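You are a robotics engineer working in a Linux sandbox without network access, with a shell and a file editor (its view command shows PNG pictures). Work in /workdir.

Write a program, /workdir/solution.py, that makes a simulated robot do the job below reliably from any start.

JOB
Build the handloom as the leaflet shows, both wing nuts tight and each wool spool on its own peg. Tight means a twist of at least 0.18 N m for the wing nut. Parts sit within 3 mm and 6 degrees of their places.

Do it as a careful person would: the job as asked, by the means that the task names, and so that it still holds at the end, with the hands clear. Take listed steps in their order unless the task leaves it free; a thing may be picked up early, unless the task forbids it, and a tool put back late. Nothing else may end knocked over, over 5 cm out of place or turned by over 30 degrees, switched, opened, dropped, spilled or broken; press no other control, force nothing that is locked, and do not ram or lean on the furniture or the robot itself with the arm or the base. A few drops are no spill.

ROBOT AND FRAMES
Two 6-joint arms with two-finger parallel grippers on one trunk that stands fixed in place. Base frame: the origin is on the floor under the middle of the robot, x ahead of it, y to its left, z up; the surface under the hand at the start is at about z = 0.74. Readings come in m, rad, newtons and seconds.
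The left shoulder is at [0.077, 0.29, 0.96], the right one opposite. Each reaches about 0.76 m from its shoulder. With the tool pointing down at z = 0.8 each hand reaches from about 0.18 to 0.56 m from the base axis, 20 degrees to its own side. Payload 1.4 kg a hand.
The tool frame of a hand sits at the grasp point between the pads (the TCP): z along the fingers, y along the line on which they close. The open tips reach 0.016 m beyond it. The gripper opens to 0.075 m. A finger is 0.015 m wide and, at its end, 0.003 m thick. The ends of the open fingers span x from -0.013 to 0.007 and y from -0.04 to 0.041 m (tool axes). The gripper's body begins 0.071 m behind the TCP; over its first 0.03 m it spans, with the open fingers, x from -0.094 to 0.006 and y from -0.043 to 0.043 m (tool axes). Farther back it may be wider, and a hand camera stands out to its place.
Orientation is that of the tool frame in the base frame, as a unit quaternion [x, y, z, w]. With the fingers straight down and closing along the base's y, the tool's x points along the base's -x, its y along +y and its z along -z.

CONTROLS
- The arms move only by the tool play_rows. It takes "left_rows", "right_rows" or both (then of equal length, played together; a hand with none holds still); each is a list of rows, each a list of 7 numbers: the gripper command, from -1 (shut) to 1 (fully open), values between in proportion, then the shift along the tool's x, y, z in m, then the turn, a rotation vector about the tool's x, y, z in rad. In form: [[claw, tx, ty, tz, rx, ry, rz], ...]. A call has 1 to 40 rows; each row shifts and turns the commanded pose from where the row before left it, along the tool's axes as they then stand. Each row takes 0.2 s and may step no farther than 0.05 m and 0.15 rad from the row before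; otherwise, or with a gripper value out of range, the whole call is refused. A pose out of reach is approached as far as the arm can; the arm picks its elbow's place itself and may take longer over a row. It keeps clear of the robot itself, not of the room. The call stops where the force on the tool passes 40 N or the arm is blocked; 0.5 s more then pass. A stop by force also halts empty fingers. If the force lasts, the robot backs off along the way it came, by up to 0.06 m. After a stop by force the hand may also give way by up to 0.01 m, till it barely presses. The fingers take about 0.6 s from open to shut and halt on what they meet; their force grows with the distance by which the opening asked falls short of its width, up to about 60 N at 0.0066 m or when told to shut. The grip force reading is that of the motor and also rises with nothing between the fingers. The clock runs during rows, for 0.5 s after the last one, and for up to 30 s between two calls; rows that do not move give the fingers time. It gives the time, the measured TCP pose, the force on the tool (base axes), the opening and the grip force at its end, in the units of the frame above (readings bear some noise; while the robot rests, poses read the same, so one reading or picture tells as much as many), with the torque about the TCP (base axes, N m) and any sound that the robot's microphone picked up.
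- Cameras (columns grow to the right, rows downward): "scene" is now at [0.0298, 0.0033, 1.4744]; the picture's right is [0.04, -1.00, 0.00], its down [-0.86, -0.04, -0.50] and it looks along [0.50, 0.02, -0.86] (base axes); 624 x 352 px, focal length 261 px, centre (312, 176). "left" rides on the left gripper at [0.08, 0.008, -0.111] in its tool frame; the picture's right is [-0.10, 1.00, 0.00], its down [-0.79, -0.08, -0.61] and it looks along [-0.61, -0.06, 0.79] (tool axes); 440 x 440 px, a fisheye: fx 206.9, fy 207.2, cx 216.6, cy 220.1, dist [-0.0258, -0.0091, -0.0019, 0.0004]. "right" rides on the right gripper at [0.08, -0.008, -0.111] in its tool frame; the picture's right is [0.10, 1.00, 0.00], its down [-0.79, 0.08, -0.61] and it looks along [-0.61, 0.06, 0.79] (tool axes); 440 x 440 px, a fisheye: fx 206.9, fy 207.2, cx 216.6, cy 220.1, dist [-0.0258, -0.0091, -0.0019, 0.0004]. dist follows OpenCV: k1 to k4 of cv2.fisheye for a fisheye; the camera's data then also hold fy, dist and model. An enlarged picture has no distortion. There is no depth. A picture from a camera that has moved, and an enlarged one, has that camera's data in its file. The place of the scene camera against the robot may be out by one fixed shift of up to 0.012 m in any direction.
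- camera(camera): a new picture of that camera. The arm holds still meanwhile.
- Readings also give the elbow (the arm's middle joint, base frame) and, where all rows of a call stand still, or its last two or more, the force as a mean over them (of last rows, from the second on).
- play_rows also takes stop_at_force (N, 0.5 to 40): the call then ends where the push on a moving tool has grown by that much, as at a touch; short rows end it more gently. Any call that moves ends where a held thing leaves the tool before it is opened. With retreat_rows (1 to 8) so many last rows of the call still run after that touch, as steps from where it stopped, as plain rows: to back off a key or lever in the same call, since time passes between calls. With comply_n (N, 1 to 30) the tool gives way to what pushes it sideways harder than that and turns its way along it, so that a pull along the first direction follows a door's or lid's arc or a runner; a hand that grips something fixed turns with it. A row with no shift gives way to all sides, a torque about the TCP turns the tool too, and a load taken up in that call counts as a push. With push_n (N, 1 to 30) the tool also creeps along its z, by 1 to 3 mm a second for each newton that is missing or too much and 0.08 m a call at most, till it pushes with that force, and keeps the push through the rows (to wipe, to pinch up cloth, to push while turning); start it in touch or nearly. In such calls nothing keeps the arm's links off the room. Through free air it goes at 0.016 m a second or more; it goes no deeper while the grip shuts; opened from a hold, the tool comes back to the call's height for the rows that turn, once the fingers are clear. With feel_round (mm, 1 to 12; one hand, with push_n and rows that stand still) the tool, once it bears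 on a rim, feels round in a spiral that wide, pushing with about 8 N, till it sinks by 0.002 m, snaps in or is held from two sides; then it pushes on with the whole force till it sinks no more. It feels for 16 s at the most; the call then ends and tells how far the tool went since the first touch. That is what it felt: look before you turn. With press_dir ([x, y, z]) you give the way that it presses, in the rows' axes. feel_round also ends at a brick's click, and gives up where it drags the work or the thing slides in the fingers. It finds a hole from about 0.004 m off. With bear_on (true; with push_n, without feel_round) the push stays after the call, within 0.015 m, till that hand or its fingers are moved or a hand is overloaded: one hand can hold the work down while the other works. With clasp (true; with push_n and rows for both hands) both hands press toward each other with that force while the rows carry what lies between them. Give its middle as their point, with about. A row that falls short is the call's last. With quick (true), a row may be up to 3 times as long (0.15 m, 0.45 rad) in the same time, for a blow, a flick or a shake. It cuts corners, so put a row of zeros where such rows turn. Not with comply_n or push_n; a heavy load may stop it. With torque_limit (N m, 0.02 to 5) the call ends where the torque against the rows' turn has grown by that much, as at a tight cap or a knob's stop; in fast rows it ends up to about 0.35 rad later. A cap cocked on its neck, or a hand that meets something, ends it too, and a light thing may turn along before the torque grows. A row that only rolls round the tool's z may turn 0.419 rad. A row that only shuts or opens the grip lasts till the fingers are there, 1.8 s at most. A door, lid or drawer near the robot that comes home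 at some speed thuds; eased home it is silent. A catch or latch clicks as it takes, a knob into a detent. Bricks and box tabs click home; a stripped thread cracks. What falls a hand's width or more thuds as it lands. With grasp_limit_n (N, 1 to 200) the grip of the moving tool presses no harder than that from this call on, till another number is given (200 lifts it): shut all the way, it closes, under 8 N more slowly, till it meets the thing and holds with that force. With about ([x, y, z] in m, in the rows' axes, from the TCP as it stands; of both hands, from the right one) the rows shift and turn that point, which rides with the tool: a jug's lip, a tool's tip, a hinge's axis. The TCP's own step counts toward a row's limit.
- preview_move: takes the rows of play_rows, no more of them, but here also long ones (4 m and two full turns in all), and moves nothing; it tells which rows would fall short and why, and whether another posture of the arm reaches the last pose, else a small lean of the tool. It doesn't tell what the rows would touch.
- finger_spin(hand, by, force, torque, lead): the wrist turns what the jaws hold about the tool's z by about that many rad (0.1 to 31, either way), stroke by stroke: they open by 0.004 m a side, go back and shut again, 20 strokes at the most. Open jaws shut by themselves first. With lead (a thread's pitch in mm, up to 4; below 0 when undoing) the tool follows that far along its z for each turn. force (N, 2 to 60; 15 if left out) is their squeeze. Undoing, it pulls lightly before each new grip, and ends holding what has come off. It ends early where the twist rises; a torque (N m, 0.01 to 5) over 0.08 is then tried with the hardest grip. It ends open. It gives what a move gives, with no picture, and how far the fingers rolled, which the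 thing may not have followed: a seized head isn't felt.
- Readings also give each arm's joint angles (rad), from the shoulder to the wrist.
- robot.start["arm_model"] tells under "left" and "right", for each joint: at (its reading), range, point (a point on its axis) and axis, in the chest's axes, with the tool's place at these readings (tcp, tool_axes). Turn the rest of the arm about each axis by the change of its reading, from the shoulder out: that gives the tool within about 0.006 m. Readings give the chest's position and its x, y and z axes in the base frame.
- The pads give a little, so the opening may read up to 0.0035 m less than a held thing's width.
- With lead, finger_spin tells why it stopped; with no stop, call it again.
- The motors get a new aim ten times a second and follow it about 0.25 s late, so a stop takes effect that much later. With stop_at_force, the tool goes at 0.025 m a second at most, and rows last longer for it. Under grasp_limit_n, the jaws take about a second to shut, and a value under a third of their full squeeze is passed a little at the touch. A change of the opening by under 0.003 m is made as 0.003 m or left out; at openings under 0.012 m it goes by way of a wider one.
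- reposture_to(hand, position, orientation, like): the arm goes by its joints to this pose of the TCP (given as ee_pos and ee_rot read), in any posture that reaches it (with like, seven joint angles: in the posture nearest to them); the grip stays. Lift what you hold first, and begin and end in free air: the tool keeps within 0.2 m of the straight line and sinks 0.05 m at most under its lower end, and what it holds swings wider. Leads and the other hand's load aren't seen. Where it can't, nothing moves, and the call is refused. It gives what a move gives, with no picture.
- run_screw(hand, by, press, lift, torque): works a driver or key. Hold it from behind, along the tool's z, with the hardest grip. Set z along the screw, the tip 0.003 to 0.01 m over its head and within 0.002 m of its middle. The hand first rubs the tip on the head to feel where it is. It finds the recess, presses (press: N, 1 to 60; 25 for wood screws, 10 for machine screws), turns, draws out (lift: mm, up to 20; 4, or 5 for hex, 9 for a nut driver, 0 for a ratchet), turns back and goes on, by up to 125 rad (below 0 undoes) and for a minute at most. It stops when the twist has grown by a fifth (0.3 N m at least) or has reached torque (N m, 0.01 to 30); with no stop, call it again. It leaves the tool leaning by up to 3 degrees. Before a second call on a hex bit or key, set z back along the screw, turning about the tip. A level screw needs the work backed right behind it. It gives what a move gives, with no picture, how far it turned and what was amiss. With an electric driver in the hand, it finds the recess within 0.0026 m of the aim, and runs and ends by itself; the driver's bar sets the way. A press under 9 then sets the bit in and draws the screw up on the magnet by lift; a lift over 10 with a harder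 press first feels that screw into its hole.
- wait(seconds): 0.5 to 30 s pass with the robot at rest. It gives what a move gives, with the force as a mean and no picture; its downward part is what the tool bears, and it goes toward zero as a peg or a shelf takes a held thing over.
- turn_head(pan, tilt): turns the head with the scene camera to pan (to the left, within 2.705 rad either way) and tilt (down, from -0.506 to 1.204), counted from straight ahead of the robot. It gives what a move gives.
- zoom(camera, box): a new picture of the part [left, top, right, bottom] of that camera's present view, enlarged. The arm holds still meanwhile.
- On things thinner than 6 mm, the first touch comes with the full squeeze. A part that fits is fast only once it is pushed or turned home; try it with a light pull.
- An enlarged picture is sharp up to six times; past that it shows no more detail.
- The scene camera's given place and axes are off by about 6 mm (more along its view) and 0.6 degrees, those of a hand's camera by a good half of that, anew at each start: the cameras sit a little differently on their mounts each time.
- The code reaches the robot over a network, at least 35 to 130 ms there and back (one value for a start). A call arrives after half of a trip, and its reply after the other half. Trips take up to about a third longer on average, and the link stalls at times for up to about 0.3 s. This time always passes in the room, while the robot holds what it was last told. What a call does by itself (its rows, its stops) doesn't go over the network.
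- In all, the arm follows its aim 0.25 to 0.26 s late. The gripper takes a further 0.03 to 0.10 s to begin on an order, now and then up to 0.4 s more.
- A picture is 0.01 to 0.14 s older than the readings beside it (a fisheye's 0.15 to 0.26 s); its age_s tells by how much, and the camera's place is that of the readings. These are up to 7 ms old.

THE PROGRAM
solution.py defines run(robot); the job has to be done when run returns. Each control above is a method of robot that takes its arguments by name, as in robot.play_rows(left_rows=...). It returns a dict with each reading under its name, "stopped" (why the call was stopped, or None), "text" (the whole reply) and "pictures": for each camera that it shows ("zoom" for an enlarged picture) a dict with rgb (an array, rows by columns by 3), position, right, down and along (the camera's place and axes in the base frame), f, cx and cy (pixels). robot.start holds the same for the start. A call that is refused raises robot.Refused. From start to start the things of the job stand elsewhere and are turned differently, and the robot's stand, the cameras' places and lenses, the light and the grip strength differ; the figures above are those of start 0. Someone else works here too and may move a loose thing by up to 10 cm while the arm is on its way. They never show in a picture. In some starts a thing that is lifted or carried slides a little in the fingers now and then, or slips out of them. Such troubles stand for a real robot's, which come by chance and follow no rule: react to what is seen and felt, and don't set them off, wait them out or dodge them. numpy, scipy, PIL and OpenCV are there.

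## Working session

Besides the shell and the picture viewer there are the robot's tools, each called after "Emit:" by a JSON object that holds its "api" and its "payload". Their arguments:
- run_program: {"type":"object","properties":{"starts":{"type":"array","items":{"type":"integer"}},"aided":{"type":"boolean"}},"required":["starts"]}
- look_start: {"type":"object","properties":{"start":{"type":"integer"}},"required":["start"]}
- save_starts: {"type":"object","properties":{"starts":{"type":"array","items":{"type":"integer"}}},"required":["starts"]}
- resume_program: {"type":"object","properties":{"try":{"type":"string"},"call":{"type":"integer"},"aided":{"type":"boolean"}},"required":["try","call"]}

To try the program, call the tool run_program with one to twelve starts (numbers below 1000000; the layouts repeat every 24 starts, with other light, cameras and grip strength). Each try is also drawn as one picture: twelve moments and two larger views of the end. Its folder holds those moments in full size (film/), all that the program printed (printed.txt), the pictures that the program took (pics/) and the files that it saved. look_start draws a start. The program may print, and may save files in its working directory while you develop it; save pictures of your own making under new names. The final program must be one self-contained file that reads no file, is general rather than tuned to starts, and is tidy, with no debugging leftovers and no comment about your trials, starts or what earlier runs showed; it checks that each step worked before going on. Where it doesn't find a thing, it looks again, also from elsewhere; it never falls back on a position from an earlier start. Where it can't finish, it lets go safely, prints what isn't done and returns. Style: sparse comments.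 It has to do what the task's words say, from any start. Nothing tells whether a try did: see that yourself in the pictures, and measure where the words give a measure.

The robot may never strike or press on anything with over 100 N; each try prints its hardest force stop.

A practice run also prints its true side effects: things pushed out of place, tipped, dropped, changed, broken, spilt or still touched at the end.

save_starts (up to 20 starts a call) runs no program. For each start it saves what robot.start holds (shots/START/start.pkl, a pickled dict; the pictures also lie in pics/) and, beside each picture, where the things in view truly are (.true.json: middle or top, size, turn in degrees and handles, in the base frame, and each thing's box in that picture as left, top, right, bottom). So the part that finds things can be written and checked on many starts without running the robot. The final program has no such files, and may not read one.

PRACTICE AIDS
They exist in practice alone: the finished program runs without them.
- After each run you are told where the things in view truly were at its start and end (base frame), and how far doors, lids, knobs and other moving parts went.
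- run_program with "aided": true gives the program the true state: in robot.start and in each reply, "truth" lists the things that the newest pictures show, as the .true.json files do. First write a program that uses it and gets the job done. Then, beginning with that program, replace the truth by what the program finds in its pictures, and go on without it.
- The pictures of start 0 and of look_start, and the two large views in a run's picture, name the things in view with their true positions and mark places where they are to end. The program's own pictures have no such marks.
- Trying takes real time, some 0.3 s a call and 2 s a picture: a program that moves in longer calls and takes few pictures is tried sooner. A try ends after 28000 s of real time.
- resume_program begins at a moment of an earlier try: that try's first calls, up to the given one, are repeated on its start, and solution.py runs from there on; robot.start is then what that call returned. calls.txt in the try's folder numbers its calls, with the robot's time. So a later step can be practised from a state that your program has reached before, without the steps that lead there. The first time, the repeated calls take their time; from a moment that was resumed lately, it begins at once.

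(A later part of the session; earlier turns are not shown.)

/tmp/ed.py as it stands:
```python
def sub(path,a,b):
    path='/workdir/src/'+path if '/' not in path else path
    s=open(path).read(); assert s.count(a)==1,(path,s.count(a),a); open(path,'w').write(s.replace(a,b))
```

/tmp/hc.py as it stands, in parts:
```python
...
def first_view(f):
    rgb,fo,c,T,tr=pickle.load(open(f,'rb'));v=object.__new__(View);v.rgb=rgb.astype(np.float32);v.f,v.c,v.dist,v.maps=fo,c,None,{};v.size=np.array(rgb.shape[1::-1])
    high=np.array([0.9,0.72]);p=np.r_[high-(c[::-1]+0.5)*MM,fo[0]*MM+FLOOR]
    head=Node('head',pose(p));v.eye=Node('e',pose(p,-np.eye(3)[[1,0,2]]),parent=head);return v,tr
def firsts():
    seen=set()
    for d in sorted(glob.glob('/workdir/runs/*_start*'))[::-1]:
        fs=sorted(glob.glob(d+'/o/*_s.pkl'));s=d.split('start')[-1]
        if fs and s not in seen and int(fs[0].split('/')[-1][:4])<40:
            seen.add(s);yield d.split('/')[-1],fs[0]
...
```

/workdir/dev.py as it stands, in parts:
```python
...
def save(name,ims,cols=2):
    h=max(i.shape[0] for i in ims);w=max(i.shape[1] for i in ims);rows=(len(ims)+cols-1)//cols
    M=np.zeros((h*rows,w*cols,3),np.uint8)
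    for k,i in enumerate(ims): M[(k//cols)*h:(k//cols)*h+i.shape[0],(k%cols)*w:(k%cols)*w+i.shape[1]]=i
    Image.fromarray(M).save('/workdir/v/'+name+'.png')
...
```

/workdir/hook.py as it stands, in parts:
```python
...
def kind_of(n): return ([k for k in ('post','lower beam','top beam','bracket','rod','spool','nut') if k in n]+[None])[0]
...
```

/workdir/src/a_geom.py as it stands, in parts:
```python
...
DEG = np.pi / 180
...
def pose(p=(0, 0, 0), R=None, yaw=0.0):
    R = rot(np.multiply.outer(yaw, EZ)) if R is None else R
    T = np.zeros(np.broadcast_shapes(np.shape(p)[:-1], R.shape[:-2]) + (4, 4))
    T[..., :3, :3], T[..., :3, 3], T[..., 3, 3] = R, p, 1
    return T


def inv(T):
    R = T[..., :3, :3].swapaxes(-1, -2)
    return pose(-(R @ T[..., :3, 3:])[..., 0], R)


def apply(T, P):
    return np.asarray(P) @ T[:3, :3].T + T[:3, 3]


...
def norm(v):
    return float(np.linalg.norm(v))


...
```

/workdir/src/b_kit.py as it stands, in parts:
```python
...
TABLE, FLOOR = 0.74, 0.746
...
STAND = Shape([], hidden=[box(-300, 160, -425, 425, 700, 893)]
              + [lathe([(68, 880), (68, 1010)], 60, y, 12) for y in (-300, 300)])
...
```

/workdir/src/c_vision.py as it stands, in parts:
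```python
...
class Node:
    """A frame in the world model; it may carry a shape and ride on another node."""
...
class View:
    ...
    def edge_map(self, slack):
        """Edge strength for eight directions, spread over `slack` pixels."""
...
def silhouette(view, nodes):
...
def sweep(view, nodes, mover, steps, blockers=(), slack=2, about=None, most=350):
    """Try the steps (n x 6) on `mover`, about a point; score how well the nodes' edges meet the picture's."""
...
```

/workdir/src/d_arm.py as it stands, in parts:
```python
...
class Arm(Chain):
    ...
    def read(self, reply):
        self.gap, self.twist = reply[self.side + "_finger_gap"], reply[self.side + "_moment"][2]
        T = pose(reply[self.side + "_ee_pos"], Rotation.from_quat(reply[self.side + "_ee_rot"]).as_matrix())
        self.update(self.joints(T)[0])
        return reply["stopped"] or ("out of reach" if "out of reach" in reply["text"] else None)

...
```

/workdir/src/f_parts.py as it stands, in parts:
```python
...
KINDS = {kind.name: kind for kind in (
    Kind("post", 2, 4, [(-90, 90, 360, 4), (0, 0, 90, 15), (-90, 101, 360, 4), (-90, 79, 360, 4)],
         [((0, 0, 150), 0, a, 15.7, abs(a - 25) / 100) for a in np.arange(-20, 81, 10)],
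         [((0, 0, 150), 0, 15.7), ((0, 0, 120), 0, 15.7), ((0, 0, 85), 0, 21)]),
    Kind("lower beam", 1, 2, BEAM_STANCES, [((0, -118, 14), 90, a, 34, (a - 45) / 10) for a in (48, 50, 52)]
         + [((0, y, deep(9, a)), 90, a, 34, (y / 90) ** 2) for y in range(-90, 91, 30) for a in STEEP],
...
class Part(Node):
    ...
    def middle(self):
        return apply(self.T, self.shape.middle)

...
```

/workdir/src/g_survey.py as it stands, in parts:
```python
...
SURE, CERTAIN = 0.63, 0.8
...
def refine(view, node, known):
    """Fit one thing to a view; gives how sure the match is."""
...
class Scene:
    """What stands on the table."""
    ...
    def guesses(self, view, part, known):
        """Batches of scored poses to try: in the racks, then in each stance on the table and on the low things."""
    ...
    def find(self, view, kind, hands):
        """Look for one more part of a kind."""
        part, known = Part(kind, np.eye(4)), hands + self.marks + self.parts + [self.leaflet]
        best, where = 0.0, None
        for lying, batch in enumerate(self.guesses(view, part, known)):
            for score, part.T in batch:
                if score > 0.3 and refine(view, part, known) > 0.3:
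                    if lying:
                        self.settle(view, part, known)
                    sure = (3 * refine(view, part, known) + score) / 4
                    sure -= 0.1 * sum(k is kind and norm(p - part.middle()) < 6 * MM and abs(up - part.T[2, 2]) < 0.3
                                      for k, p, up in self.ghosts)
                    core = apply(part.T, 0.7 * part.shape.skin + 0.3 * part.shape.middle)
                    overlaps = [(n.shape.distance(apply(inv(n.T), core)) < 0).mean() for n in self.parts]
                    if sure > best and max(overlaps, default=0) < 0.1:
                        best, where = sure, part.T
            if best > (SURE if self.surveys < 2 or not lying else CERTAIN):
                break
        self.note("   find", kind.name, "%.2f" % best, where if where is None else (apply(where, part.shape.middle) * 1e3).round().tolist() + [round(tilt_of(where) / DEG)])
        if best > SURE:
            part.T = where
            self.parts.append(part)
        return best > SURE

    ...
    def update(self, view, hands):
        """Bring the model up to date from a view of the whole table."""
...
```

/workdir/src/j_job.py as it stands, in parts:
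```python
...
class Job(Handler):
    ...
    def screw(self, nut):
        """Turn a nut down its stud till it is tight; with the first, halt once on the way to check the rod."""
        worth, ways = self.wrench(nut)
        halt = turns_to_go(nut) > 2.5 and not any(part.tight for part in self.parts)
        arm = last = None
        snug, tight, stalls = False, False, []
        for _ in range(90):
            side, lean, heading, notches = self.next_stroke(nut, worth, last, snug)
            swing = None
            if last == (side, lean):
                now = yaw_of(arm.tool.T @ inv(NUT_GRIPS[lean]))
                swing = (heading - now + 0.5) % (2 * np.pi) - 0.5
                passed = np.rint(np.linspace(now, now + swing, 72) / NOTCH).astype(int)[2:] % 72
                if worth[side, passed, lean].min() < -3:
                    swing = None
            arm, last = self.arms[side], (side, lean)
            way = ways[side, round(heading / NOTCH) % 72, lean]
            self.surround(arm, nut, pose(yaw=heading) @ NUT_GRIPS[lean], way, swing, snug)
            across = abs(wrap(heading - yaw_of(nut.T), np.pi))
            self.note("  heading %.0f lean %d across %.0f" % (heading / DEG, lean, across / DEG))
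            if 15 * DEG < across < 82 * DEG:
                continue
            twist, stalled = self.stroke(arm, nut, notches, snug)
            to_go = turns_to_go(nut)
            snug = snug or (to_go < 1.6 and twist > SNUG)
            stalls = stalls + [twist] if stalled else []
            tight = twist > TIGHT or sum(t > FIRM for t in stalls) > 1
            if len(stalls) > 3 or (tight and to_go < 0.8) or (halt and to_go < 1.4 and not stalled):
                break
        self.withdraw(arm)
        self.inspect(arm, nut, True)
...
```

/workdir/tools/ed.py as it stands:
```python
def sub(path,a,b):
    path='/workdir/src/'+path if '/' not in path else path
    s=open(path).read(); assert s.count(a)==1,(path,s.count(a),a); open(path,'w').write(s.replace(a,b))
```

```bash
cd /workdir && cat > /tmp/hc4.py <<'EOF'
exec(open('/tmp/hc.py').read().split("if __name__")[0])
Scene.note=lambda *a:None
stand=[Node("stand", np.eye(4), STAND)]
for name,f in list(firsts())[int(sys.argv[1])::2]:
    v,tr=first_view(f);s=Scene();t0=time.time()
    s.update(v,stand);E=[]
    ts=[t for t in tr if 'base' in t['name']];off=(apply(s.base.T,s.base.shape.middle)-ts[0]['centre'])*[1,1,0]
    for p in s.parts:
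        c=p.middle()-off;ts=[t for t in tr if kind_of(t['name'])==p.kind.name]
        if ts:
            t=min(ts,key=lambda t:norm(c-t['centre']));E.append((norm((c-t['centre'])[:2])*1e3,p.name,p.name.split()[0] in t['name'] or p.kind.name!='spool'))
    l=inv(s.tray.T)@s.leaflet.T
    print(name[4:].ljust(7),len(s.parts),'off',off[:2]*1e3,'med %.1f max %.1f %s'%(np.median([e[0] for e in E]),*max(E)[:2]),all(e[2] for e in E),'leaflet',l[:2,3]*1e3,'%.0fs'%(time.time()-t0),flush=True)
EOF
(./py /tmp/hc4.py 0 > /tmp/hc0.txt 2>&1 & ./py /tmp/hc4.py 1 > /tmp/hc1.txt 2>&1; wait); cat /tmp/hc0.txt /tmp/hc1.txt
```

```text
Traceback (most recent call last):
  File "/tmp/hc4.py", line 7, in <module>
    ts=[t for t in tr if 'base' in t['name']];off=(apply(s.base.T,s.base.shape.middle)-ts[0]['centre'])*[1,1,0]
                                                                                       ~~^^^
IndexError: list index out of range
Traceback (most recent call last):
  File "/tmp/hc4.py", line 7, in <module>
    ts=[t for t in tr if 'base' in t['name']];off=(apply(s.base.T,s.base.shape.middle)-ts[0]['centre'])*[1,1,0]
                                                                                       ~~^^^
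IndexError: list index out of range
```

```bash
cd /workdir && cat L; for s in "58 1353" "61 910"; do set -- $s; echo "== $1"; grep -vE "  move|  steer|CHECKPOINT" runs/043_start$1/log.txt | awk -v a=$(($2-75)) -v b=$(($2+8)) '$1>=a && $1<=b' | grep -E "stroke|SETBACK|inspect|heading" | cut -c1-200; done
```

```text
#!/bin/bash
# L run start from to [width]: log lines between calls
awk -v a=$3 -v b=$4 '$1>=a && $1<=b' /workdir/runs/$1_start$2/log.txt | grep -vE "CHECKP|   check| step " | sed -E 's/ +/ /g; s/\[ /[/g; s/ \]/]/g; s/ [0-9.]+s$//; s/(-?)0\.([] ])/0\2/g' | cut -c1-${5:-230}
== 58
1280   heading 418 lean 3 across 80
1283   heading 48 lean 3 across 80
1286   heading 58 lean 3 across 80
1289   heading 408 lean 3 across 81
1292   heading 418 lean 3 across 79
1295   heading 47 lean 3 across 80
1298   heading 57 lean 3 across 80
1301   heading 407 lean 3 across 80
1304   heading 417 lean 3 across 81
1307   heading 48 lean 3 across 80
1310   heading 58 lean 3 across 79
1313   heading 408 lean 3 across 80
1316   heading 417 lean 3 across 80
1319   heading 47 lean 3 across 80
1322   heading 58 lean 3 across 79
1325   heading 407 lean 3 across 79
1328   heading 418 lean 3 across 79
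1331   heading 47 lean 3 across 80
1334   heading 58 lean 3 across 81
1337   heading 409 lean 3 across 80
1340   heading 418 lean 3 across 80
1343   heading 48 lean 3 across 80
1346   heading 58 lean 3 across 81
1349   heading 408 lean 3 across 80
1353 inspect [-0.1  -0.23  0.  ] [0.5, 0.9, 0.0] 0.80 227 -100.23221074886081
1353 SETBACK right wing nut the nut does not come tight
== 61
836   heading 345 lean 5 across 1
846 stroke left n 18 turn -90 to go 0.9 gap 15.8 15.8 idle 0.08 [0.02, 0.0, 0.04, -0.02, 0.02, -0.06, -0.03, -0.02, -0.04]
851   heading 344 lean 5 across 89
861 stroke left n 18 turn -90 to go 0.8 gap 39.4 39.4 idle 0.08 [0.05, 0.06, 0.05, 0.04, -0.03, 0.0, -0.06, -0.03, -0.1]
866   heading -16 lean 5 across 1
876 stroke left n 18 turn -90 to go 0.3 gap 15.8 15.8 idle 0.08 [0.05, 0.02, 0.01, 0.0, 0.06, 0.0, -0.03, 0.0, -0.04]
881   heading -17 lean 5 across 90
891 stroke left n 18 turn -90 to go 0.3 gap 39.4 39.4 idle 0.08 [0.03, 0.02, 0.03, 0.01, -0.02, 0.0, -0.01, -0.04, 0.0]
896   heading 343 lean 5 across 1
904 stroke left n 18 turn -38 to go -0.0 gap 15.8 14.9 idle 0.08 [0.26, 0.22, 0.1, 0.02, 0.13, 0.32, 0.44]
910 inspect [-0.15  0.31  0.  ] [0.1, -0.0, 0.0] 0.69 224 100.32113529161977
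910 SETBACK left wing nut the nut does not come tight
```

```bash
cd /workdir && grep -vE "  move|  steer|CHECKPOINT" runs/043_start58/log.txt | awk '$1>=1000 && $1<=1120' | grep -E "stroke|SETBACK|inspect|heading|look" | cut -c1-210 | head -60; echo ...; grep -vE "  move|  steer|CHECKPOINT" runs/043_start58/log.txt | awk '$1>=1353' | grep -E "stroke|SETBACK|inspect|heading" | cut -c1-200 | head -20
```

```text
1001 look r agree 0.90 tool [-0.8  0.8  0.4  0.3 -0.1  0. ] base [0.65 0.34] nut 219/0.93 d[ 0.5  1.  -0.8 -0.4  0.2  0.4]est-true [-5.   2.4 -0.4] tilt 0.4/0   3.5s
1001 inspect [-0.45  0.5   0.  ] [-0.4, 0.1, 0.0] 0.93 219 -99.50358986975436
1005 look r agree 0.89 tool [ 0.   0.1 -1.3 -0.2  0.1  0.1] base [-0.27 -0.44] nut 193/0.86 d[-0.3 -0.2 -0.2 -0.   0.   0.4]est-true [-4.9  1.6 -0.6] tilt 0.2/0   3.5s
1008 look r agree 0.90 tool [ 0.4 -1.2  0.5  0.1 -0.1 -0.2] base [-0.16  0.13] nut 202/0.89 d[-0.8  0.2 -0.  -0.  -0.  -0.1]est-true [-5.5  1.8 -0.6] tilt 0.0/0   2.8s
1011 look r agree 0.87 tool [ 0.2 -0.2 -0.1  0.  -0.  -0.1] base [ 0.24 -0.03] nut 200/0.91 d[ 0.1  0.   0.2 -0.  -0.  -0.1]est-true [-5.   1.7 -0.5] tilt 0.0/0   3.1s
1011   heading 60 lean 3 across 0
1013 stroke right n 20 turn -100 to go 5.8 gap 15.6 15.6 idle 0.06 [-0.04]
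1018 look r agree 0.88 tool [-0.4  1.  -0.3 -0.1 -0.   0.3] base [ 0.3  -0.14] nut 228/0.88 d[ 0.4 -0.2 -0.2  0.   0.  -0.2]est-true [-4.5  1.4  0. ] tilt 0.0/0   4.3s
1021 look r agree 0.87 tool [ 0.1 -0.9  0.1  0.   0.  -0.2] base [-0.2   0.13] nut 218/0.82 d[-0.4  0.1 -0.   0.  -0.   7. ]est-true [-5.   1.6  0. ] tilt 0.0/0   2.2s
1021   heading 411 lean 3 across 83
1023 stroke right n 18 turn -90 to go 5.3 gap 39.3 39.3 idle 0.04 [-0.07]
1028 look r agree 0.84 tool [-0.4  0.8 -0.3  0.   0.   0.2] base [ 0.23 -0.11] nut 205/0.72 d[  0.2  -0.1  -0.2   0.   -0.  167.6]est-true [-4.7  1.5 -0.5] tilt 0.0/0   2.7s
1028   heading 57 lean 3 across 12
1030 stroke right n 19 turn -95 to go 4.9 gap 15.6 15.6 idle 0.05 [0.02]
1035 look r agree 0.88 tool [ 0.1  0.7  0.1  0.1 -0.   0.1] base [0.09 0.24] nut 229/0.86 d[-0.1  0.5  0.2 -0.  -0.  10. ]est-true [-4.7  0.9 -0.6] tilt 0.0/0   3.3s
1035   heading 400 lean 3 across 80
1038 look r agree 0.88 tool [ 0.2 -0.4 -0.2 -0.1 -0.  -0.1] base [ 0.01 -0.15] nut 231/0.88 d[-0.  -0.1  0.   0.   0.  -1.9]est-true [-4.6  0.7 -0.6] tilt 0.0/0   2.8s
1038   heading 410 lean 3 across 88
1040 stroke right n 18 turn -90 to go 4.8 gap 39.3 39.3 idle 0.04 [-0.02]
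1045 look r agree 0.90 tool [-0.3  0.2  0.4  0.1  0.   0.1] base [-0.05  0.01] nut 197/0.93 d[-0.1 -0.1 -0.1  0.   0.  -1.3]est-true [-4.6  1.5 -1. ] tilt 0.0/0   2.3s
1045   heading 49 lean 3 across 1
1047 stroke right n 18 turn -90 to go 4.5 gap 15.6 15.6 idle 0.05 [0.03]
1052 look r agree 0.89 tool [ 0.2  0.  -0.1 -0.  -0.  -0. ] base [ 0.03 -0.08] nut 233/0.90 d[ 0.1 -0.1 -0.   0.  -0.   0.3]est-true [-4.6  1.5 -0.3] tilt 0.0/0   1.9s
1052   heading 47 lean 3 across 90
1054 stroke right n 17 turn -85 to go 4.3 gap 39.5 39.5 idle 0.06 [0.01]
1059 look r agree 0.89 tool [-0.2 -0.5 -0.  -0.1  0.  -0. ] base [-0.1  -0.02] nut 201/0.90 d[-0.3 -0.1 -0.   0.  -0.  -0.1]est-true [-4.8  1.4 -0.6] tilt 0.0/0   2.0s
1059   heading 53 lean 3 across 0
1061 stroke right n 19 turn -95 to go 4.0 gap 15.6 15.6 idle 0.06 [0.01]
1066 look r agree 0.87 tool [0.1 0.4 0.  0.1 0.  0. ] base [0.03 0.1 ] nut 222/0.82 d[ 0.   0.1  0.1  0.  -0.   8.8]est-true [-4.8  1.4 -0.8] tilt 0.0/0   1.9s
1066   heading 408 lean 3 across 81
1069 look r agree 0.89 tool [-0.1 -0.4 -0.1 -0.1  0.  -0. ] base [-0.02 -0.11] nut 230/0.84 d[-0.2 -0.1 -0.1  0.  -0.  -2.8]est-true [-5.   1.4 -0.9] tilt 0.0/0   1.9s
1069   heading 417 lean 3 across 87
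1071 stroke right n 19 turn -95 to go 3.8 gap 39.0 39.0 idle 0.06 [0.02]
1076 look r agree 0.84 tool [ 0.3  0.4 -0.2  0.  -0.  -0. ] base [0.14 0.14] nut 197/0.67 d[-0.   0.3  0.2 -0.   0.   0.2]est-true [-4.9  0.7 -0. ] tilt 0.0/1   2.9s
1076   heading 49 lean 3 across 0
1078 stroke right n 18 turn -90 to go 3.6 gap 15.6 15.6 idle 0.06 [-0.01]
1083 look r agree 0.89 tool [-0.4 -0.3  0.2 -0.   0.1 -0. ] base [-0.12 -0.19] nut 232/0.87 d[-0.3 -0.2 -0.4  0.  -0.  -1.3]est-true [-4.9  1.3 -0.7] tilt 0.0/0   2.3s
1083   heading 49 lean 3 across 89
1085 stroke right n 18 turn -90 to go 3.1 gap 39.0 39.0 idle 0.06 [0.0]
1090 look r agree 0.87 tool [ 0.3  0.1  0.   0.  -0.  -0. ] base [0.1  0.07] nut 197/0.77 d[ 0.2  0.1  0.1 -0.  -0.  -2.6]est-true [-4.7  1.4 -0.9] tilt 0.0/0   1.9s
1090   heading 48 lean 3 across 3
1092 stroke right n 18 turn -90 to go 2.9 gap 15.6 15.6 idle 0.06 [-0.01]
1097 look r agree 0.87 tool [-0.3  0.1  0.1  0.   0.   0.2] base [-0.17  0.14] nut 227/0.93 d[-0.3  0.2  0.  -0.  -0.  -1.4]est-true [-5.   1.6 -0.2] tilt 0.0/0   1.8s
1097   heading 405 lean 3 across 89
1099 stroke right n 17 turn -85 to go 2.7 gap 39.3 39.3 idle 0.06 [0.01]
1104 look r agree 0.88 tool [ 0.1 -0.3 -0.1 -0.  -0.  -0.1] base [ 0.02 -0.11] nut 196/0.93 d[ 0.1 -0.2  0.1  0.   0.  -0.5]est-true [-4.8  1.3 -0.4] tilt 0.0/0   2.5s
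1104   heading 49 lean 3 across 0
1106 stroke right n 18 turn -90 to go 2.5 gap 15.6 15.6 idle 0.06 [-0.03]
1111 look r agree 0.87 tool [ 0.2  0.5 -0.   0.1 -0.  -0. ] base [ 0.09 -0.02] nut 233/0.91 d[ 0.1  0.   0.   0.  -0.   1.3]est-true [-4.8  1.4 -0.7] tilt 0.0/0   2.0s
1111   heading 48 lean 3 across 89
1113 stroke right n 18 turn -90 to go 2.3 gap 39.3 39.3 idle 0.06 [0.02]
1118 look r agree 0.86 tool [-0.1  0.  -0.2 -0.1  0.   0. ] base [-0.06 -0.02] nut 200/0.94 d[-0.1 -0.  -0.2  0.  -0.  -0.8]est-true [-4.9  1.4 -0.2] tilt 0.0/0   1.9s
1118   heading 50 lean 3 across 1
...
1353 inspect [-0.1  -0.23  0.  ] [0.5, 0.9, 0.0] 0.80 227 -100.23221074886081
1353 SETBACK right wing nut the nut does not come tight
1367 inspect [-0.08  0.   -0.6 ] [-0.1, -0.0, -0.1] 0.91 455 -0.001134846380195252
1379   heading 416 lean 1 across 82
1390 stroke right n 20 turn -100 to go 1.7 gap 39.3 39.3 idle 0.06 [0.05, 0.03, 0.05, 0.02, 0.05, 0.07, -0.02, 0.02, 0.05, 0.01]
1398   heading 39 lean 1 across 1
1408 stroke right n 17 turn -85 to go 1.5 gap 15.6 15.6 idle 0.06 [0.08, 0.02, -0.01, 0.03, 0.01, 0.04, 0.01, 0.03, 0.0]
1413   heading 405 lean 1 across 89
1423 stroke right n 18 turn -89 to go 1.3 gap 39.5 39.5 idle 0.06 [0.02, 0.05, -0.01, 0.03, 0.04, 0.01, -0.05, -0.02, 0.02]
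1428   heading 46 lean 1 across 1
1438 stroke right n 18 turn -90 to go 1.3 gap 15.6 15.6 idle 0.06 [0.08, 0.03, 0.05, 0.03, 0.0, 0.0, -0.02, 0.01, 0.03]
1443   heading 47 lean 1 across 89
1453 stroke right n 18 turn -90 to go 0.8 gap 39.5 39.5 idle 0.06 [0.0, 0.06, 0.01, 0.01, 0.04, 0.0, 0.07, 0.01, -0.01]
1458   heading 48 lean 1 across 1
1469 stroke right n 19 turn -95 to go 0.5 gap 15.6 15.6 idle 0.06 [0.01, -0.02, 0.02, 0.04, 0.06, -0.02, 0.0, -0.03, 0.0, 0.01]
1474   heading 403 lean 1 across 90
1484 stroke right n 18 turn -90 to go 0.7 gap 39.3 39.3 idle 0.06 [0.02, 0.07, 0.03, 0.01, 0.06, 0.07, 0.02, -0.03, 0.04]
1489   heading 43 lean 1 across 0
1503 stroke right n 18 turn -88 to go -0.2 gap 15.6 14.8 idle 0.06 [0.01, 0.05, 0.03, 0.1, 0.16, 0.07, -0.04, -0.07, 0.06, 0.19, 0.27, 0.31, 0.36]
1509 inspect [-0.71  0.03  0.  ] [-0.1, -0.1, -0.0] 0.96 256 -99.95041169332926
```

```bash
cd /workdir && ./L 043 61 891 1000 220 | grep -vE "move|loom" | head -50
```

```text
891 RODTRUE 0.0
891 stroke left n 18 turn -90 to go 0.3 gap 39.4 39.4 idle 0.08 [0.03, 0.02, 0.03, 0.01, -0.02, 0.0, -0.01, -0.04, 0.0]
896 look l agree 0.86 tool [-0.2 -0.1 0.1 0 0 0] base [0.09 0.02] nut 137/0.93 d[0.2 0 -0.1 0 0 -0.7]est-true [-9.1 -17.4 -1.] tilt 0.0/0
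896 round [-0.51 -0.46 -0.52] -0
896 heading 343 lean 5 across 1
898 RODTRUE 1.0
899 RODTRUE 0.6
903 RODTRUE 0.5
904 RODTRUE 0.6
904 stroke left n 18 turn -38 to go -0.0 gap 15.8 14.9 idle 0.08 [0.26, 0.22, 0.1, 0.02, 0.13, 0.32, 0.44]
910 locate base 0.54 0.69 [4.87 1.83] 0.0
910 look l agree 0.85 tool [1. -0.4 -0.9 0.1 -0.2 -0.2] base [2.27 1.55] nut 224/0.69 d[3.5 1.3 2.5 0.1 0 59.8]est-true [-7.7 -16.1 1.4] tilt 0.1/0
910 inspect [-0.15 0.31 0] [0.1, -0.0, 0.0] 0.69 224 100.32113529161977
910 SETBACK left wing nut the nut does not come tight
920 locate tray 1.02 1.02 [0.06 0.2] -0.0
920 locate base 0.79 0.79 [-0.13 -0.09] 0.1
920 ends 1.47 2.0
920 find nut 0.72 [658.0, -338.0, 749.0, 0]
925 locate base 0.88 0.88 [-0.15 -0.09] 0.0
925 ends 4.21 2.0
925 look r agree 0.84 tool [-0.2 0.5 0.4 0.1 0 0.1] base [-0.24 -0.23] rod 457/0.92 d[0.1 1.8 -0.5 0.1 0.1 0.1]est-true [-7.9 -16.4 0] tilt 44.9/85 ['top beam 0.49', 'nut 0.40']
925 inspect [0.21 0 -0.49] [0.1, 0.0, 0.1] 0.92 457 0.7009891285146902
925 plan heddle rod right 0.0 rod [376.89 -55.41 870.51] [0 0 0.01] [0 -216.44 -976.3] skew 0 0
929 look r agree 0.85 tool [1.1 -0.9 -0.5 -0.2 -0.2 -0.3] base [-0.47 0.04]
932 look r agree 0.86 tool [-1.2 1.4 0.3 0 0 0.3] base [0 -0.15]
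932 steer [0.88 -0.44 -1.66]
935 look r agree 0.92 tool [-0.1 0.3 0 -0.1 0 0.1] base [0.16 -0.06]
935 steer [1.25 0.45 -0.76]
938 look r agree 0.92 tool [0.1 -0.4 0.3 0 0.1 0] base [0.47 -0.2]
938 steer [-0.31 0.04 -1.13]
939 gap 0.0124 14.0
939 deliver 0.0 0
943 locate base 1.00 1.00 [0.64 0.42] -0.2
943 ends 1.69 -0.5
943 look r agree 0.91 tool [-0.1 -0.2 -0.1 -0.1 0 0] base [0.26 -0.19] held 203/0.95 d[0.3 -0.2 0.9 0 0.1 0.1] est-true [-8.5 -17.5 -0.2] tilt 44.4/84
943 slide -1.536411950484343
944 RODTRUE -0.3
948 locate base 1.01 1.01 [0.47 0.74] -0.0
948 ends 1.69 0.0
948 look r agree 0.92 tool [0 -0.2 -0.5 -0.1 0.1 -0.1] base [0 -0.08] held 204/0.95 d[0 0 -0.1 0 -0.2 0] est-true [-8.3 -17.2 0] tilt 44.7/85
948 slide -0.8944889376527783
953 locate base 0.97 0.97 [0.34 0.69] -0.1
953 ends 1.70 0.0
953 look r agree 0.91 tool [0.1 0.2 0 0 0 0.1] base [0.04 0.26] held 200/0.97 d[0 0 -0.2 0 -0.1 0] est-true [-8.3 -17.4 0.3] tilt 44.9/85
953 slide -0.5033274879603066
961 locate base 0.89 0.89 [-0.04 0.48] 0.1
961 ends 4.32 0.5
961 look r agree 0.86 tool [0.3 -0.2 0.4 0.1 -0.1 -0.2] base [-0.43 0.16] rod 451/0.91 d[0.7 0.6 -0.4 0.1 0.1 0.1]est-true [-8.1 -17.2 0.2] tilt 44.9/85 ['nut 0.43']
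961 inspect [1.06 0 -0.35] [0.1, 0.0, 0.0] 0.91 451 -0.7991520377526403
965 look r agree 0.82 tool [-0.5 -1. 1.4 0 -0.1 0] base [-0.26 -0.07] nut 210/0.88 d[-0.2 -0.1 -1.7 0.1 0 142.]est-true [-8.1 -17. -0.2] tilt 0.0/0
```

```bash
cd /workdir && cat > /tmp/e3.py <<'EOF'
exec(open('/tmp/ed.py').read())
sub('j_job.py','''        snug, tight, stalls = False, False, []
''','''        snug, tight, stalls, misses = False, False, [], 0
''')
sub('j_job.py','''            if 15 * DEG < across < 82 * DEG:
                continue
''','''            misses = misses + 1 if 15 * DEG < across < (82 - 4 * misses) * DEG else 0
            if misses:
                continue
''')
EOF
python3 /tmp/e3.py
sed -i "s|ts=\[t for t in tr if 'base' in t\['name'\]\];off=(apply(s.base.T,s.base.shape.middle)-ts\[0\]\['centre'\])\*\[1,1,0\]|off=np.median([p.middle()-min([t['centre'] for t in tr if kind_of(t['name'])==p.kind.name] or [p.middle()],key=lambda c:norm(p.middle()-c)) for p in s.parts],0)*[1,1,0]|" /tmp/hc4.py
(./py /tmp/hc4.py 0 > /tmp/hc0.txt 2>&1 & ./py /tmp/hc4.py 1 > /tmp/hc1.txt 2>&1; wait); cat /tmp/hc0.txt /tmp/hc1.txt
```

```text
start68 13 off [  7.55 -12.33] med 1.6 max 3.1 rod True leaflet [200.86   4.29] 13s
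start66 13 off [4.85 2.71] med 1.9 max 3.7 nut True leaflet [219.57 -10.88] 12s
start64 13 off [8.17 0.64] med 2.0 max 3.8 nut True leaflet [205.09  -1.2 ] 25s
start62 13 off [-8.2   1.65] med 0.9 max 3.2 rod True leaflet [206.22  20.53] 11s
start60 13 off [-9.69  2.17] med 0.7 max 46.5 top beam True leaflet [210.4   -3.47] 13s
start54 13 off [-1.53 -2.95] med 1.2 max 1.9 rod True leaflet [235.87 -25.9 ] 13s
start47 13 off [-1.15 -3.8 ] med 0.5 max 2.0 red spool True leaflet [215.6  -35.88] 13s
start43 13 off [-10.52   2.72] med 1.6 max 2.5 rod True leaflet [216.94 -33.28] 24s
start39 13 off [ 2.15 -3.1 ] med 0.3 max 0.9 rod True leaflet [210.42 -18.  ] 12s
start33 12 off [ -6.49 -10.45] med 1.5 max 2.1 orange spool True leaflet [192.88   0.58] 14s
start29 13 off [ 1.   -4.79] med 0.7 max 1.6 rod True leaflet [222.2  -12.01] 12s
start25 13 off [4.5  0.54] med 3.5 max 6.7 nut True leaflet [222.21 -27.81] 11s
start45 13 off [-1.35 55.17] med 4.9 max 7.2 red spool True leaflet [192.78 -21.5 ] 12s
start41 13 off [-8.01 69.73] med 2.3 max 3.3 cream spool True leaflet [224.86   2.37] 11s
start38 13 off [-11.85  71.76] med 6.1 max 9.4 orange spool True leaflet [206.04  20.55] 11s
start36 13 off [ 0.15 46.68] med 1.9 max 3.0 rod True leaflet [210.55  -3.17] 20s
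start32 13 off [-11.68  60.75] med 0.3 max 1.5 blue spool True leaflet [215.96  -7.  ] 27s
start28 13 off [ 3.43 62.63] med 1.8 max 2.4 blue spool True leaflet [215.94  15.93] 12s
start8  13 off [-9.11 55.8 ] med 2.5 max 4.1 rod True leaflet [216.03  -6.83] 23s
start5  13 off [ 2.32 63.07] med 0.7 max 1.4 post True leaflet [222.41 -11.96] 13s
start3  12 off [ 4.52 53.67] med 3.4 max 18.9 post True leaflet [204.98   7.83] 26s
start20 13 off [-5.02 55.56] med 0.8 max 1.7 rod True leaflet [200.86   4.31] 13s
start18 13 off [ 1.06 67.43] med 0.6 max 1.4 orange spool True leaflet [219.52 -10.84] 11s
start13 12 off [ 0.99 67.27] med 0.4 max 1.0 bracket True leaflet [202.78  -0.32] 26s
start9  13 off [ 8.97 55.67] med 0.7 max 1.3 orange spool True leaflet [192.83   0.45] 13s
start23 13 off [-1.99 57.1 ] med 1.2 max 2.7 red spool True leaflet [215.6  -35.78] 13s
start19 13 off [-3.61 45.31] med 1.2 max 2.6 rod True leaflet [216.98 -33.12] 26s
start15 13 off [ 3.21 67.92] med 1.4 max 2.2 nut True leaflet [210.45 -17.93] 12s
start11 13 off [-9.41 67.06] med 4.9 max 10.9 orange spool True leaflet [213.11 -23.66] 11s
start1  13 off [-3.3  61.61] med 2.3 max 3.6 orange spool True leaflet [222.17 -27.76] 13s
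start67 13 off [-2.57  4.14] med 0.3 max 277.9 nut True leaflet [217.03 -33.36] 26s
start65 13 off [-12.31   0.08] med 1.9 max 3.0 nut True leaflet [224.91   2.39] 12s
start63 13 off [6.99 4.95] med 4.3 max 6.5 blue spool True leaflet [210.29 -17.92] 12s
start61 12 off [-8.25 -5.48] med 0.5 max 1.9 bracket True leaflet [198.78  -0.51] 13s
start58 13 off [-9.31  5.44] med 1.6 max 2.2 post True leaflet [206.71  16.37] 11s
start49 13 off [ 8.48 -0.92] med 0.4 max 0.8 nut True leaflet [222.53 -27.5 ] 12s
start46 13 off [-1.98  3.65] med 0.8 max 1.5 rod True leaflet [215.    32.71] 13s
start42 13 off [8.21 1.89] med 1.6 max 2.8 nut True leaflet [219.46 -10.78] 12s
start34 13 off [1.62 9.18] med 1.0 max 1.7 red spool True leaflet [206.98  16.26] 13s
start30 13 off [-6.5  -9.69] med 0.7 max 1.4 nut True leaflet [236.08 -25.94] 12s
start26 13 off [ 1.   -0.22] med 0.4 max 1.1 post True leaflet [230.89  -4.1 ] 12s
start24 13 off [-8.69  2.85] med 1.7 max 2.5 cream spool True leaflet [208.72  10.93] 13s
start44 13 off [-5.83 66.96] med 1.6 max 2.9 rod True leaflet [201.04   4.22] 12s
start40 13 off [-3.05 56.86] med 2.2 max 22.7 lower beam True leaflet [205.02  -1.16] 11s
start37 12 off [ 2.69 62.44] med 0.4 max 1.5 bracket True leaflet [198.65  -0.45] 12s
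start35 13 off [ 2.8  44.44] med 4.4 max 8.1 nut True leaflet [213.28 -23.75] 11s
start31 13 off [12.16 78.91] med 6.0 max 7.1 bracket True leaflet [225.97 -13.25] 12s
start27 13 off [-7.24 63.15] med 0.2 max 1.2 rod True leaflet [205.14  -2.66] 11s
start7  13 off [-11.5   47.44] med 4.1 max 5.4 blue spool True leaflet [225.96 -13.47] 14s
start4  13 off [-7.62 61.6 ] med 0.9 max 2.0 rod True leaflet [215.81  16.38] 12s
start21 13 off [-13.07  57.34] med 1.9 max 3.2 red spool True leaflet [193.02 -21.56] 12s
start2  13 off [ 2.11 71.64] med 3.2 max 4.4 bracket True leaflet [230.88  -4.04] 12s
start16 13 off [-11.25  62.59] med 0.6 max 1.8 bracket True leaflet [205.04  -1.11] 23s
start12 13 off [-8.28 69.05] med 2.6 max 46.2 top beam True leaflet [210.65  -3.18] 12s
start6  13 off [-11.6   61.07] med 1.0 max 1.6 nut True leaflet [235.55 -25.89] 11s
start22 13 off [12.28 65.87] med 0.6 max 1.4 post True leaflet [214.84  32.57] 12s
start17 13 off [-12.93  58.7 ] med 0.4 max 16.3 post True leaflet [224.82  12.56] 35s
start14 13 off [-7.2 60.3] med 1.3 max 2.4 post True leaflet [206.09  20.56] 11s
start10 13 off [ 2.29 58.57] med 0.7 max 1.2 red spool True leaflet [206.77  15.93] 12s
start0  13 off [-1.98 55.68] med 2.8 max 4.0 cream spool True leaflet [208.88  10.91] 11s
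```

```bash
cd /workdir && cat > /tmp/hc5.py <<'EOF'
exec(open('/tmp/hc.py').read().split("if __name__")[0])
stand=[Node("stand", np.eye(4), STAND)];ims=[]
F=dict(firsts())
for name in sys.argv[1:]:
    v,tr=first_view(F[name]);s=Scene();print('==',name)
    s.update(v,stand)
    ims.append(draw2(v,s.marks+s.parts,s.marks+s.parts,scale=1)[150:720,250:1250])
save('hc',ims,2)
EOF
./py /tmp/hc5.py 043_start60 043_start67 043_start61 038_start33 | grep -E "==|find" | cut -c1-100; grep -E "find" runs/043_start60/log.txt | head -16
```

```text
== 043_start60
   find post 0.76 [496.0, -138.0, 846.0, 0]
   find post 0.77 [566.0, -137.0, 846.0, 0]
   find lower beam 0.86 [568.0, 62.0, 765.0, 0]
   find top beam 0.63 [500.0, 62.0, 762.0, 0]
   find rod 0.84 [445.0, -257.0, 761.0, 0]
   find spool 0.86 [426.0, 330.0, 771.0, 0]
   find spool 0.80 [456.0, 408.0, 771.0, 0]
   find spool 0.76 [300.0, 407.0, 771.0, 0]
   find spool 0.74 [251.0, 193.0, 765.0, 0]
   find bracket 0.80 [524.0, 330.0, 756.0, 0]
   find bracket 0.78 [595.0, 326.0, 756.0, 0]
   find nut 0.83 [514.0, -208.0, 755.0, 0]
   find nut 0.78 [401.0, -334.0, 749.0, 0]
== 043_start67
   find post 0.76 [623.0, -235.0, 846.0, 0]
   find post 0.76 [553.0, -236.0, 846.0, 0]
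   find lower beam 0.86 [621.0, -15.0, 765.0, 0]
   find top beam 0.84 [555.0, -36.0, 762.0, 0]
   find rod 0.84 [502.0, -355.0, 761.0, 0]
   find spool 0.82 [450.0, 282.0, 771.0, 0]
   find spool 0.88 [374.0, 210.0, 771.0, 0]
   find spool 0.81 [528.0, 227.0, 771.0, 0]
   find spool 0.78 [469.0, 217.0, 771.0, 0]
   find bracket 0.86 [533.0, 157.0, 756.0, 0]
   find bracket 0.80 [632.0, 183.0, 756.0, 0]
   find nut 0.80 [302.0, -270.0, 749.0, 0]
   find nut 0.76 [578.0, -293.0, 755.0, 0]
== 043_start61
   find post 0.80 [568.0, -245.0, 846.0, 0]
   find post 0.74 [496.0, -245.0, 846.0, 0]
   find lower beam 0.85 [570.0, -45.0, 765.0, 0]
   find top beam 0.85 [500.0, -45.0, 762.0, 0]
   find rod 0.82 [446.0, -364.0, 761.0, 0]
   find spool 0.82 [365.0, 182.0, 771.0, 0]
   find spool 0.81 [563.0, 246.0, 771.0, 0]
   find spool 0.77 [297.0, 290.0, 771.0, 0]
   find spool 0.74 [492.0, 298.0, 771.0, 0]
   find bracket 0.88 [466.0, 160.0, 756.0, 0]
   find bracket 0.82 [699.0, 231.0, 750.0, 0]
   find nut 0.78 [302.0, -301.0, 755.0, 0]
   find nut 0.48 [551.0, -110.0, 785.0, 0]
== 038_start33
   find post 0.80 [570.0, -250.0, 846.0, 0]
   find post 0.76 [499.0, -250.0, 846.0, 0]
   find lower beam 0.86 [572.0, -50.0, 765.0, 0]
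   find top beam 0.85 [502.0, -50.0, 762.0, 0]
   find rod 0.84 [449.0, -369.0, 761.0, 0]
   find spool 0.88 [306.0, 231.0, 771.0, 0]
   find spool 0.83 [452.0, 143.0, 771.0, 0]
   find spool 0.77 [694.0, 221.0, 765.0, 0]
   find spool 0.40 [238.0, -688.0, 765.0, 0]
   find bracket 0.84 [484.0, 266.0, 756.0, 0]
   find bracket 0.83 [556.0, 286.0, 756.0, 0]
   find nut 0.80 [427.0, -513.0, 749.0, 0]
   find nut 0.75 [259.0, -255.0, 749.0, 0]
10    find post 0.77 [494.0, -139.0, 846.0, 0]
10    find post 0.76 [566.0, -139.0, 846.0, 0]
10    find lower beam 0.86 [568.0, 60.0, 765.0, 0]
10    find top beam 0.63 [500.0, 60.0, 762.0, 0]
10    find rod 0.84 [445.0, -259.0, 761.0, 0]
10    find spool 0.86 [427.0, 328.0, 771.0, 0]
10    find spool 0.81 [457.0, 406.0, 771.0, 0]
10    find spool 0.77 [301.0, 405.0, 771.0, 0]
10    find spool 0.74 [252.0, 191.0, 765.0, 0]
10    find bracket 0.80 [525.0, 328.0, 756.0, 0]
10    find bracket 0.79 [595.0, 324.0, 756.0, 0]
10    find nut 0.83 [513.0, -210.0, 755.0, 0]
10    find nut 0.78 [400.0, -336.0, 749.0, 0]
```

View /workdir/v/hc.png

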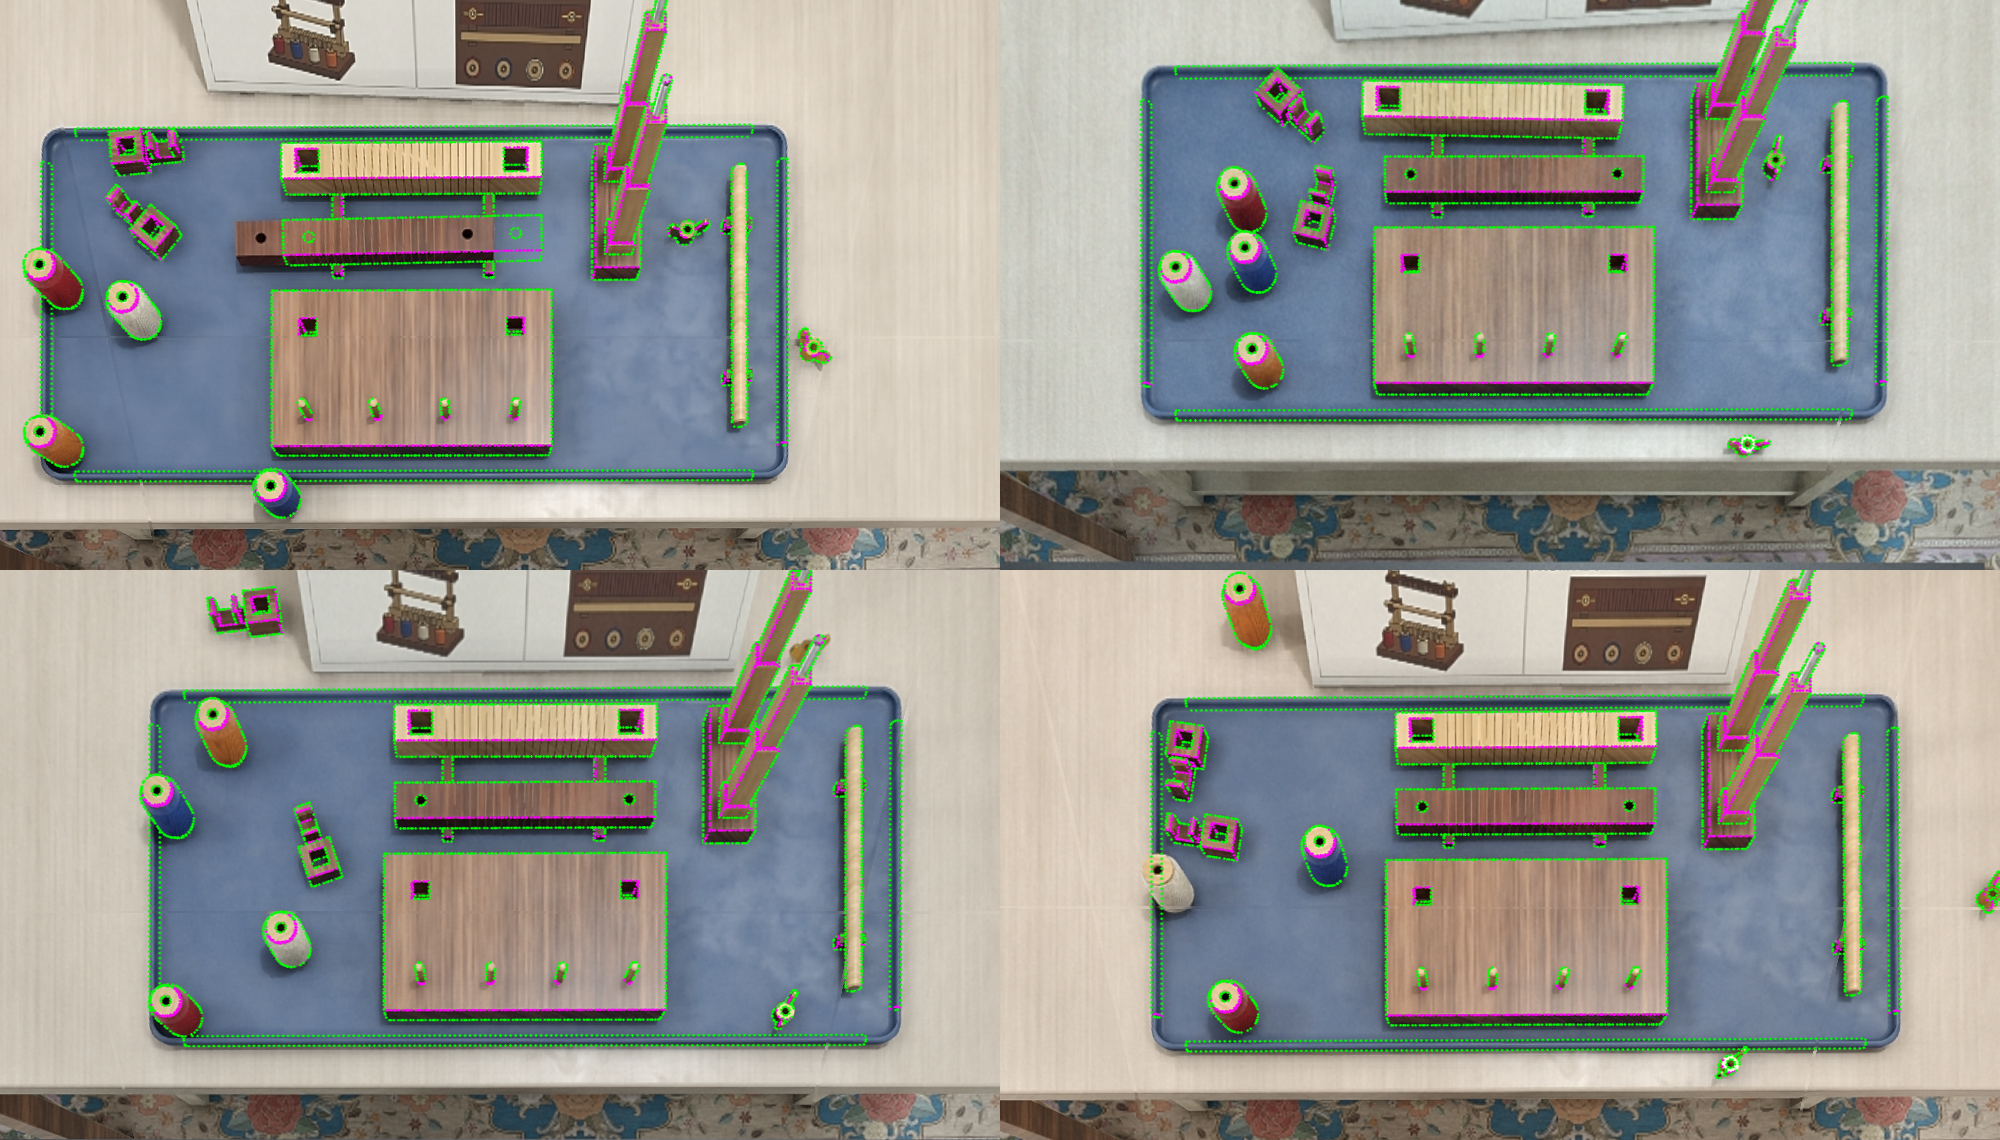

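```bash
cd /workdir && grep -E "find" runs/038_start33/log.txt | head -18 | cut -c1-80; cat > /tmp/e4.py <<'EOF'
exec(open('/tmp/ed.py').read())
sub('g_survey.py','''            if best > (SURE if self.surveys < 2 or not lying else CERTAIN):''','''            if best > (0.7 if self.surveys < 2 or not lying else CERTAIN):''')
EOF
python3 /tmp/e4.py; cat > /tmp/hc6.py <<'EOF'
exec(open('/tmp/hc.py').read().split("if __name__")[0])
stand=[Node("stand", np.eye(4), STAND)];F=dict(firsts());N=Scene.note;Scene.note=lambda *a:None
v,tr=first_view(F['038_start33']);s=Scene();s.update(v,stand)
t=[t for t in tr if 'cream' in t['name']][0];print(t['centre'])
part=Part(KINDS['spool'],pose(np.r_[np.array(t['centre'][:2])+[-.0065,-.0105],FLOOR]));known=stand+s.marks+s.parts+[s.leaflet]
print('refined',refine(v,part,known),part.p,part.points)
T=part.T
for k,batch in enumerate(s.guesses(v,part,known)):
    print(k,[('%.2f'%sc,(B[:3,3]*1e3).round().tolist()) for sc,B in batch])
rest=copy.copy(v);cover=silhouette(v,known);rest.maps={2:v.edge_map(2)*(1-cv2.dilate(cover,np.ones((3,3))))};part.T=T
print(sweep(rest,[part],part,np.zeros((1,6)),most=110),sweep(v,[part],part,np.zeros((1,6)),most=110))
EOF
./py /tmp/hc6.py; ./py /tmp/hc5.py 043_start60 036_start3 035_start17 037_start40 | grep -E "==|find (post|top|low)" | cut -c1-100
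```

```text
10    find post 0.80 [570.0, -251.0, 846.0, 0]
10    find post 0.76 [499.0, -252.0, 846.0, 0]
10    find lower beam 0.86 [572.0, -51.0, 765.0, 0]
10    find top beam 0.85 [502.0, -52.0, 762.0, 0]
10    find rod 0.84 [449.0, -371.0, 761.0, 0]
10    find spool 0.88 [307.0, 230.0, 771.0, 0]
10    find spool 0.83 [452.0, 142.0, 771.0, 0]
10    find spool 0.77 [695.0, 219.0, 765.0, 0]
10    find spool 0.41 [237.0, -689.0, 765.0, 0]
10    find bracket 0.84 [484.0, 265.0, 756.0, 0]
10    find bracket 0.83 [557.0, 285.0, 756.0, 0]
10    find nut 0.80 [427.0, -515.0, 749.0, 0]
10    find nut 0.75 [258.0, -256.0, 749.0, 0]
222    find spool 0.76 [425.0, 293.0, 771.0, 0]
250    find bracket 0.86 [550.0, 216.0, 756.0, 0]
508    find nut 0.75 [462.0, -386.0, 754.0, 127]
868    find spool 0.75 [425.0, 293.0, 771.0, 0]
[0.433, 0.306, 0.771]
refined 0.7802197802197802 [0.43 0.29 0.75] 81.0
0 []
1 [('0.49', [426.0, 294.0, 746.0]), ('0.34', [608.0, 559.0, 746.0]), ('0.31', [236.0, -682.0, 746.0]), ('0.31', [836.0, 563.0, 746.0]), ('0.29', [452.0, 558.0, 746.0]), ('0.29', [263.0, 579.0, 746.0]), ('0.28', [320.0, -681.0, 746.0]), ('0.26', [240.0, -211.0, 746.0])]
2 [('0.41', [546.0, -39.0, 772.0]), ('0.37', [546.0, 3.0, 772.0]), ('0.23', [477.0, -30.0, 772.0]), ('0.23', [477.0, 3.0, 772.0]), ('0.21', [298.0, 69.0, 772.0]), ('0.17', [589.0, -261.0, 772.0]), ('0.15', [299.0, -54.0, 772.0]), ('0.12', [299.0, -165.0, 772.0])]
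[0.5] [0.75]
== 043_start60
   find post 0.76 [496.0, -138.0, 846.0, 0]
   find post 0.77 [566.0, -137.0, 846.0, 0]
   find lower beam 0.86 [568.0, 62.0, 765.0, 0]
   find top beam 0.82 [499.0, 108.0, 762.0, 0]
== 036_start3
   find post 0.77 [554.0, -96.0, 865.0, 0]
   find post 0.53 [423.0, 89.0, 869.0, 0]
   find lower beam 0.70 [646.0, 84.0, 765.0, 0]
   find top beam 0.71 [577.0, 89.0, 762.0, 0]
== 035_start17
   find post 0.66 [548.0, -125.0, 865.0, 0]
   find post 0.63 [477.0, -125.0, 865.0, 0]
   find lower beam 0.71 [565.0, 54.0, 765.0, 0]
   find top beam 0.78 [495.0, 69.0, 762.0, 0]
== 037_start40
   find post 0.74 [501.0, -83.0, 846.0, 0]
   find post 0.78 [571.0, -83.0, 846.0, 0]
   find lower beam 0.88 [575.0, 140.0, 765.0, 0]
   find top beam 0.80 [505.0, 117.0, 762.0, 0]
```

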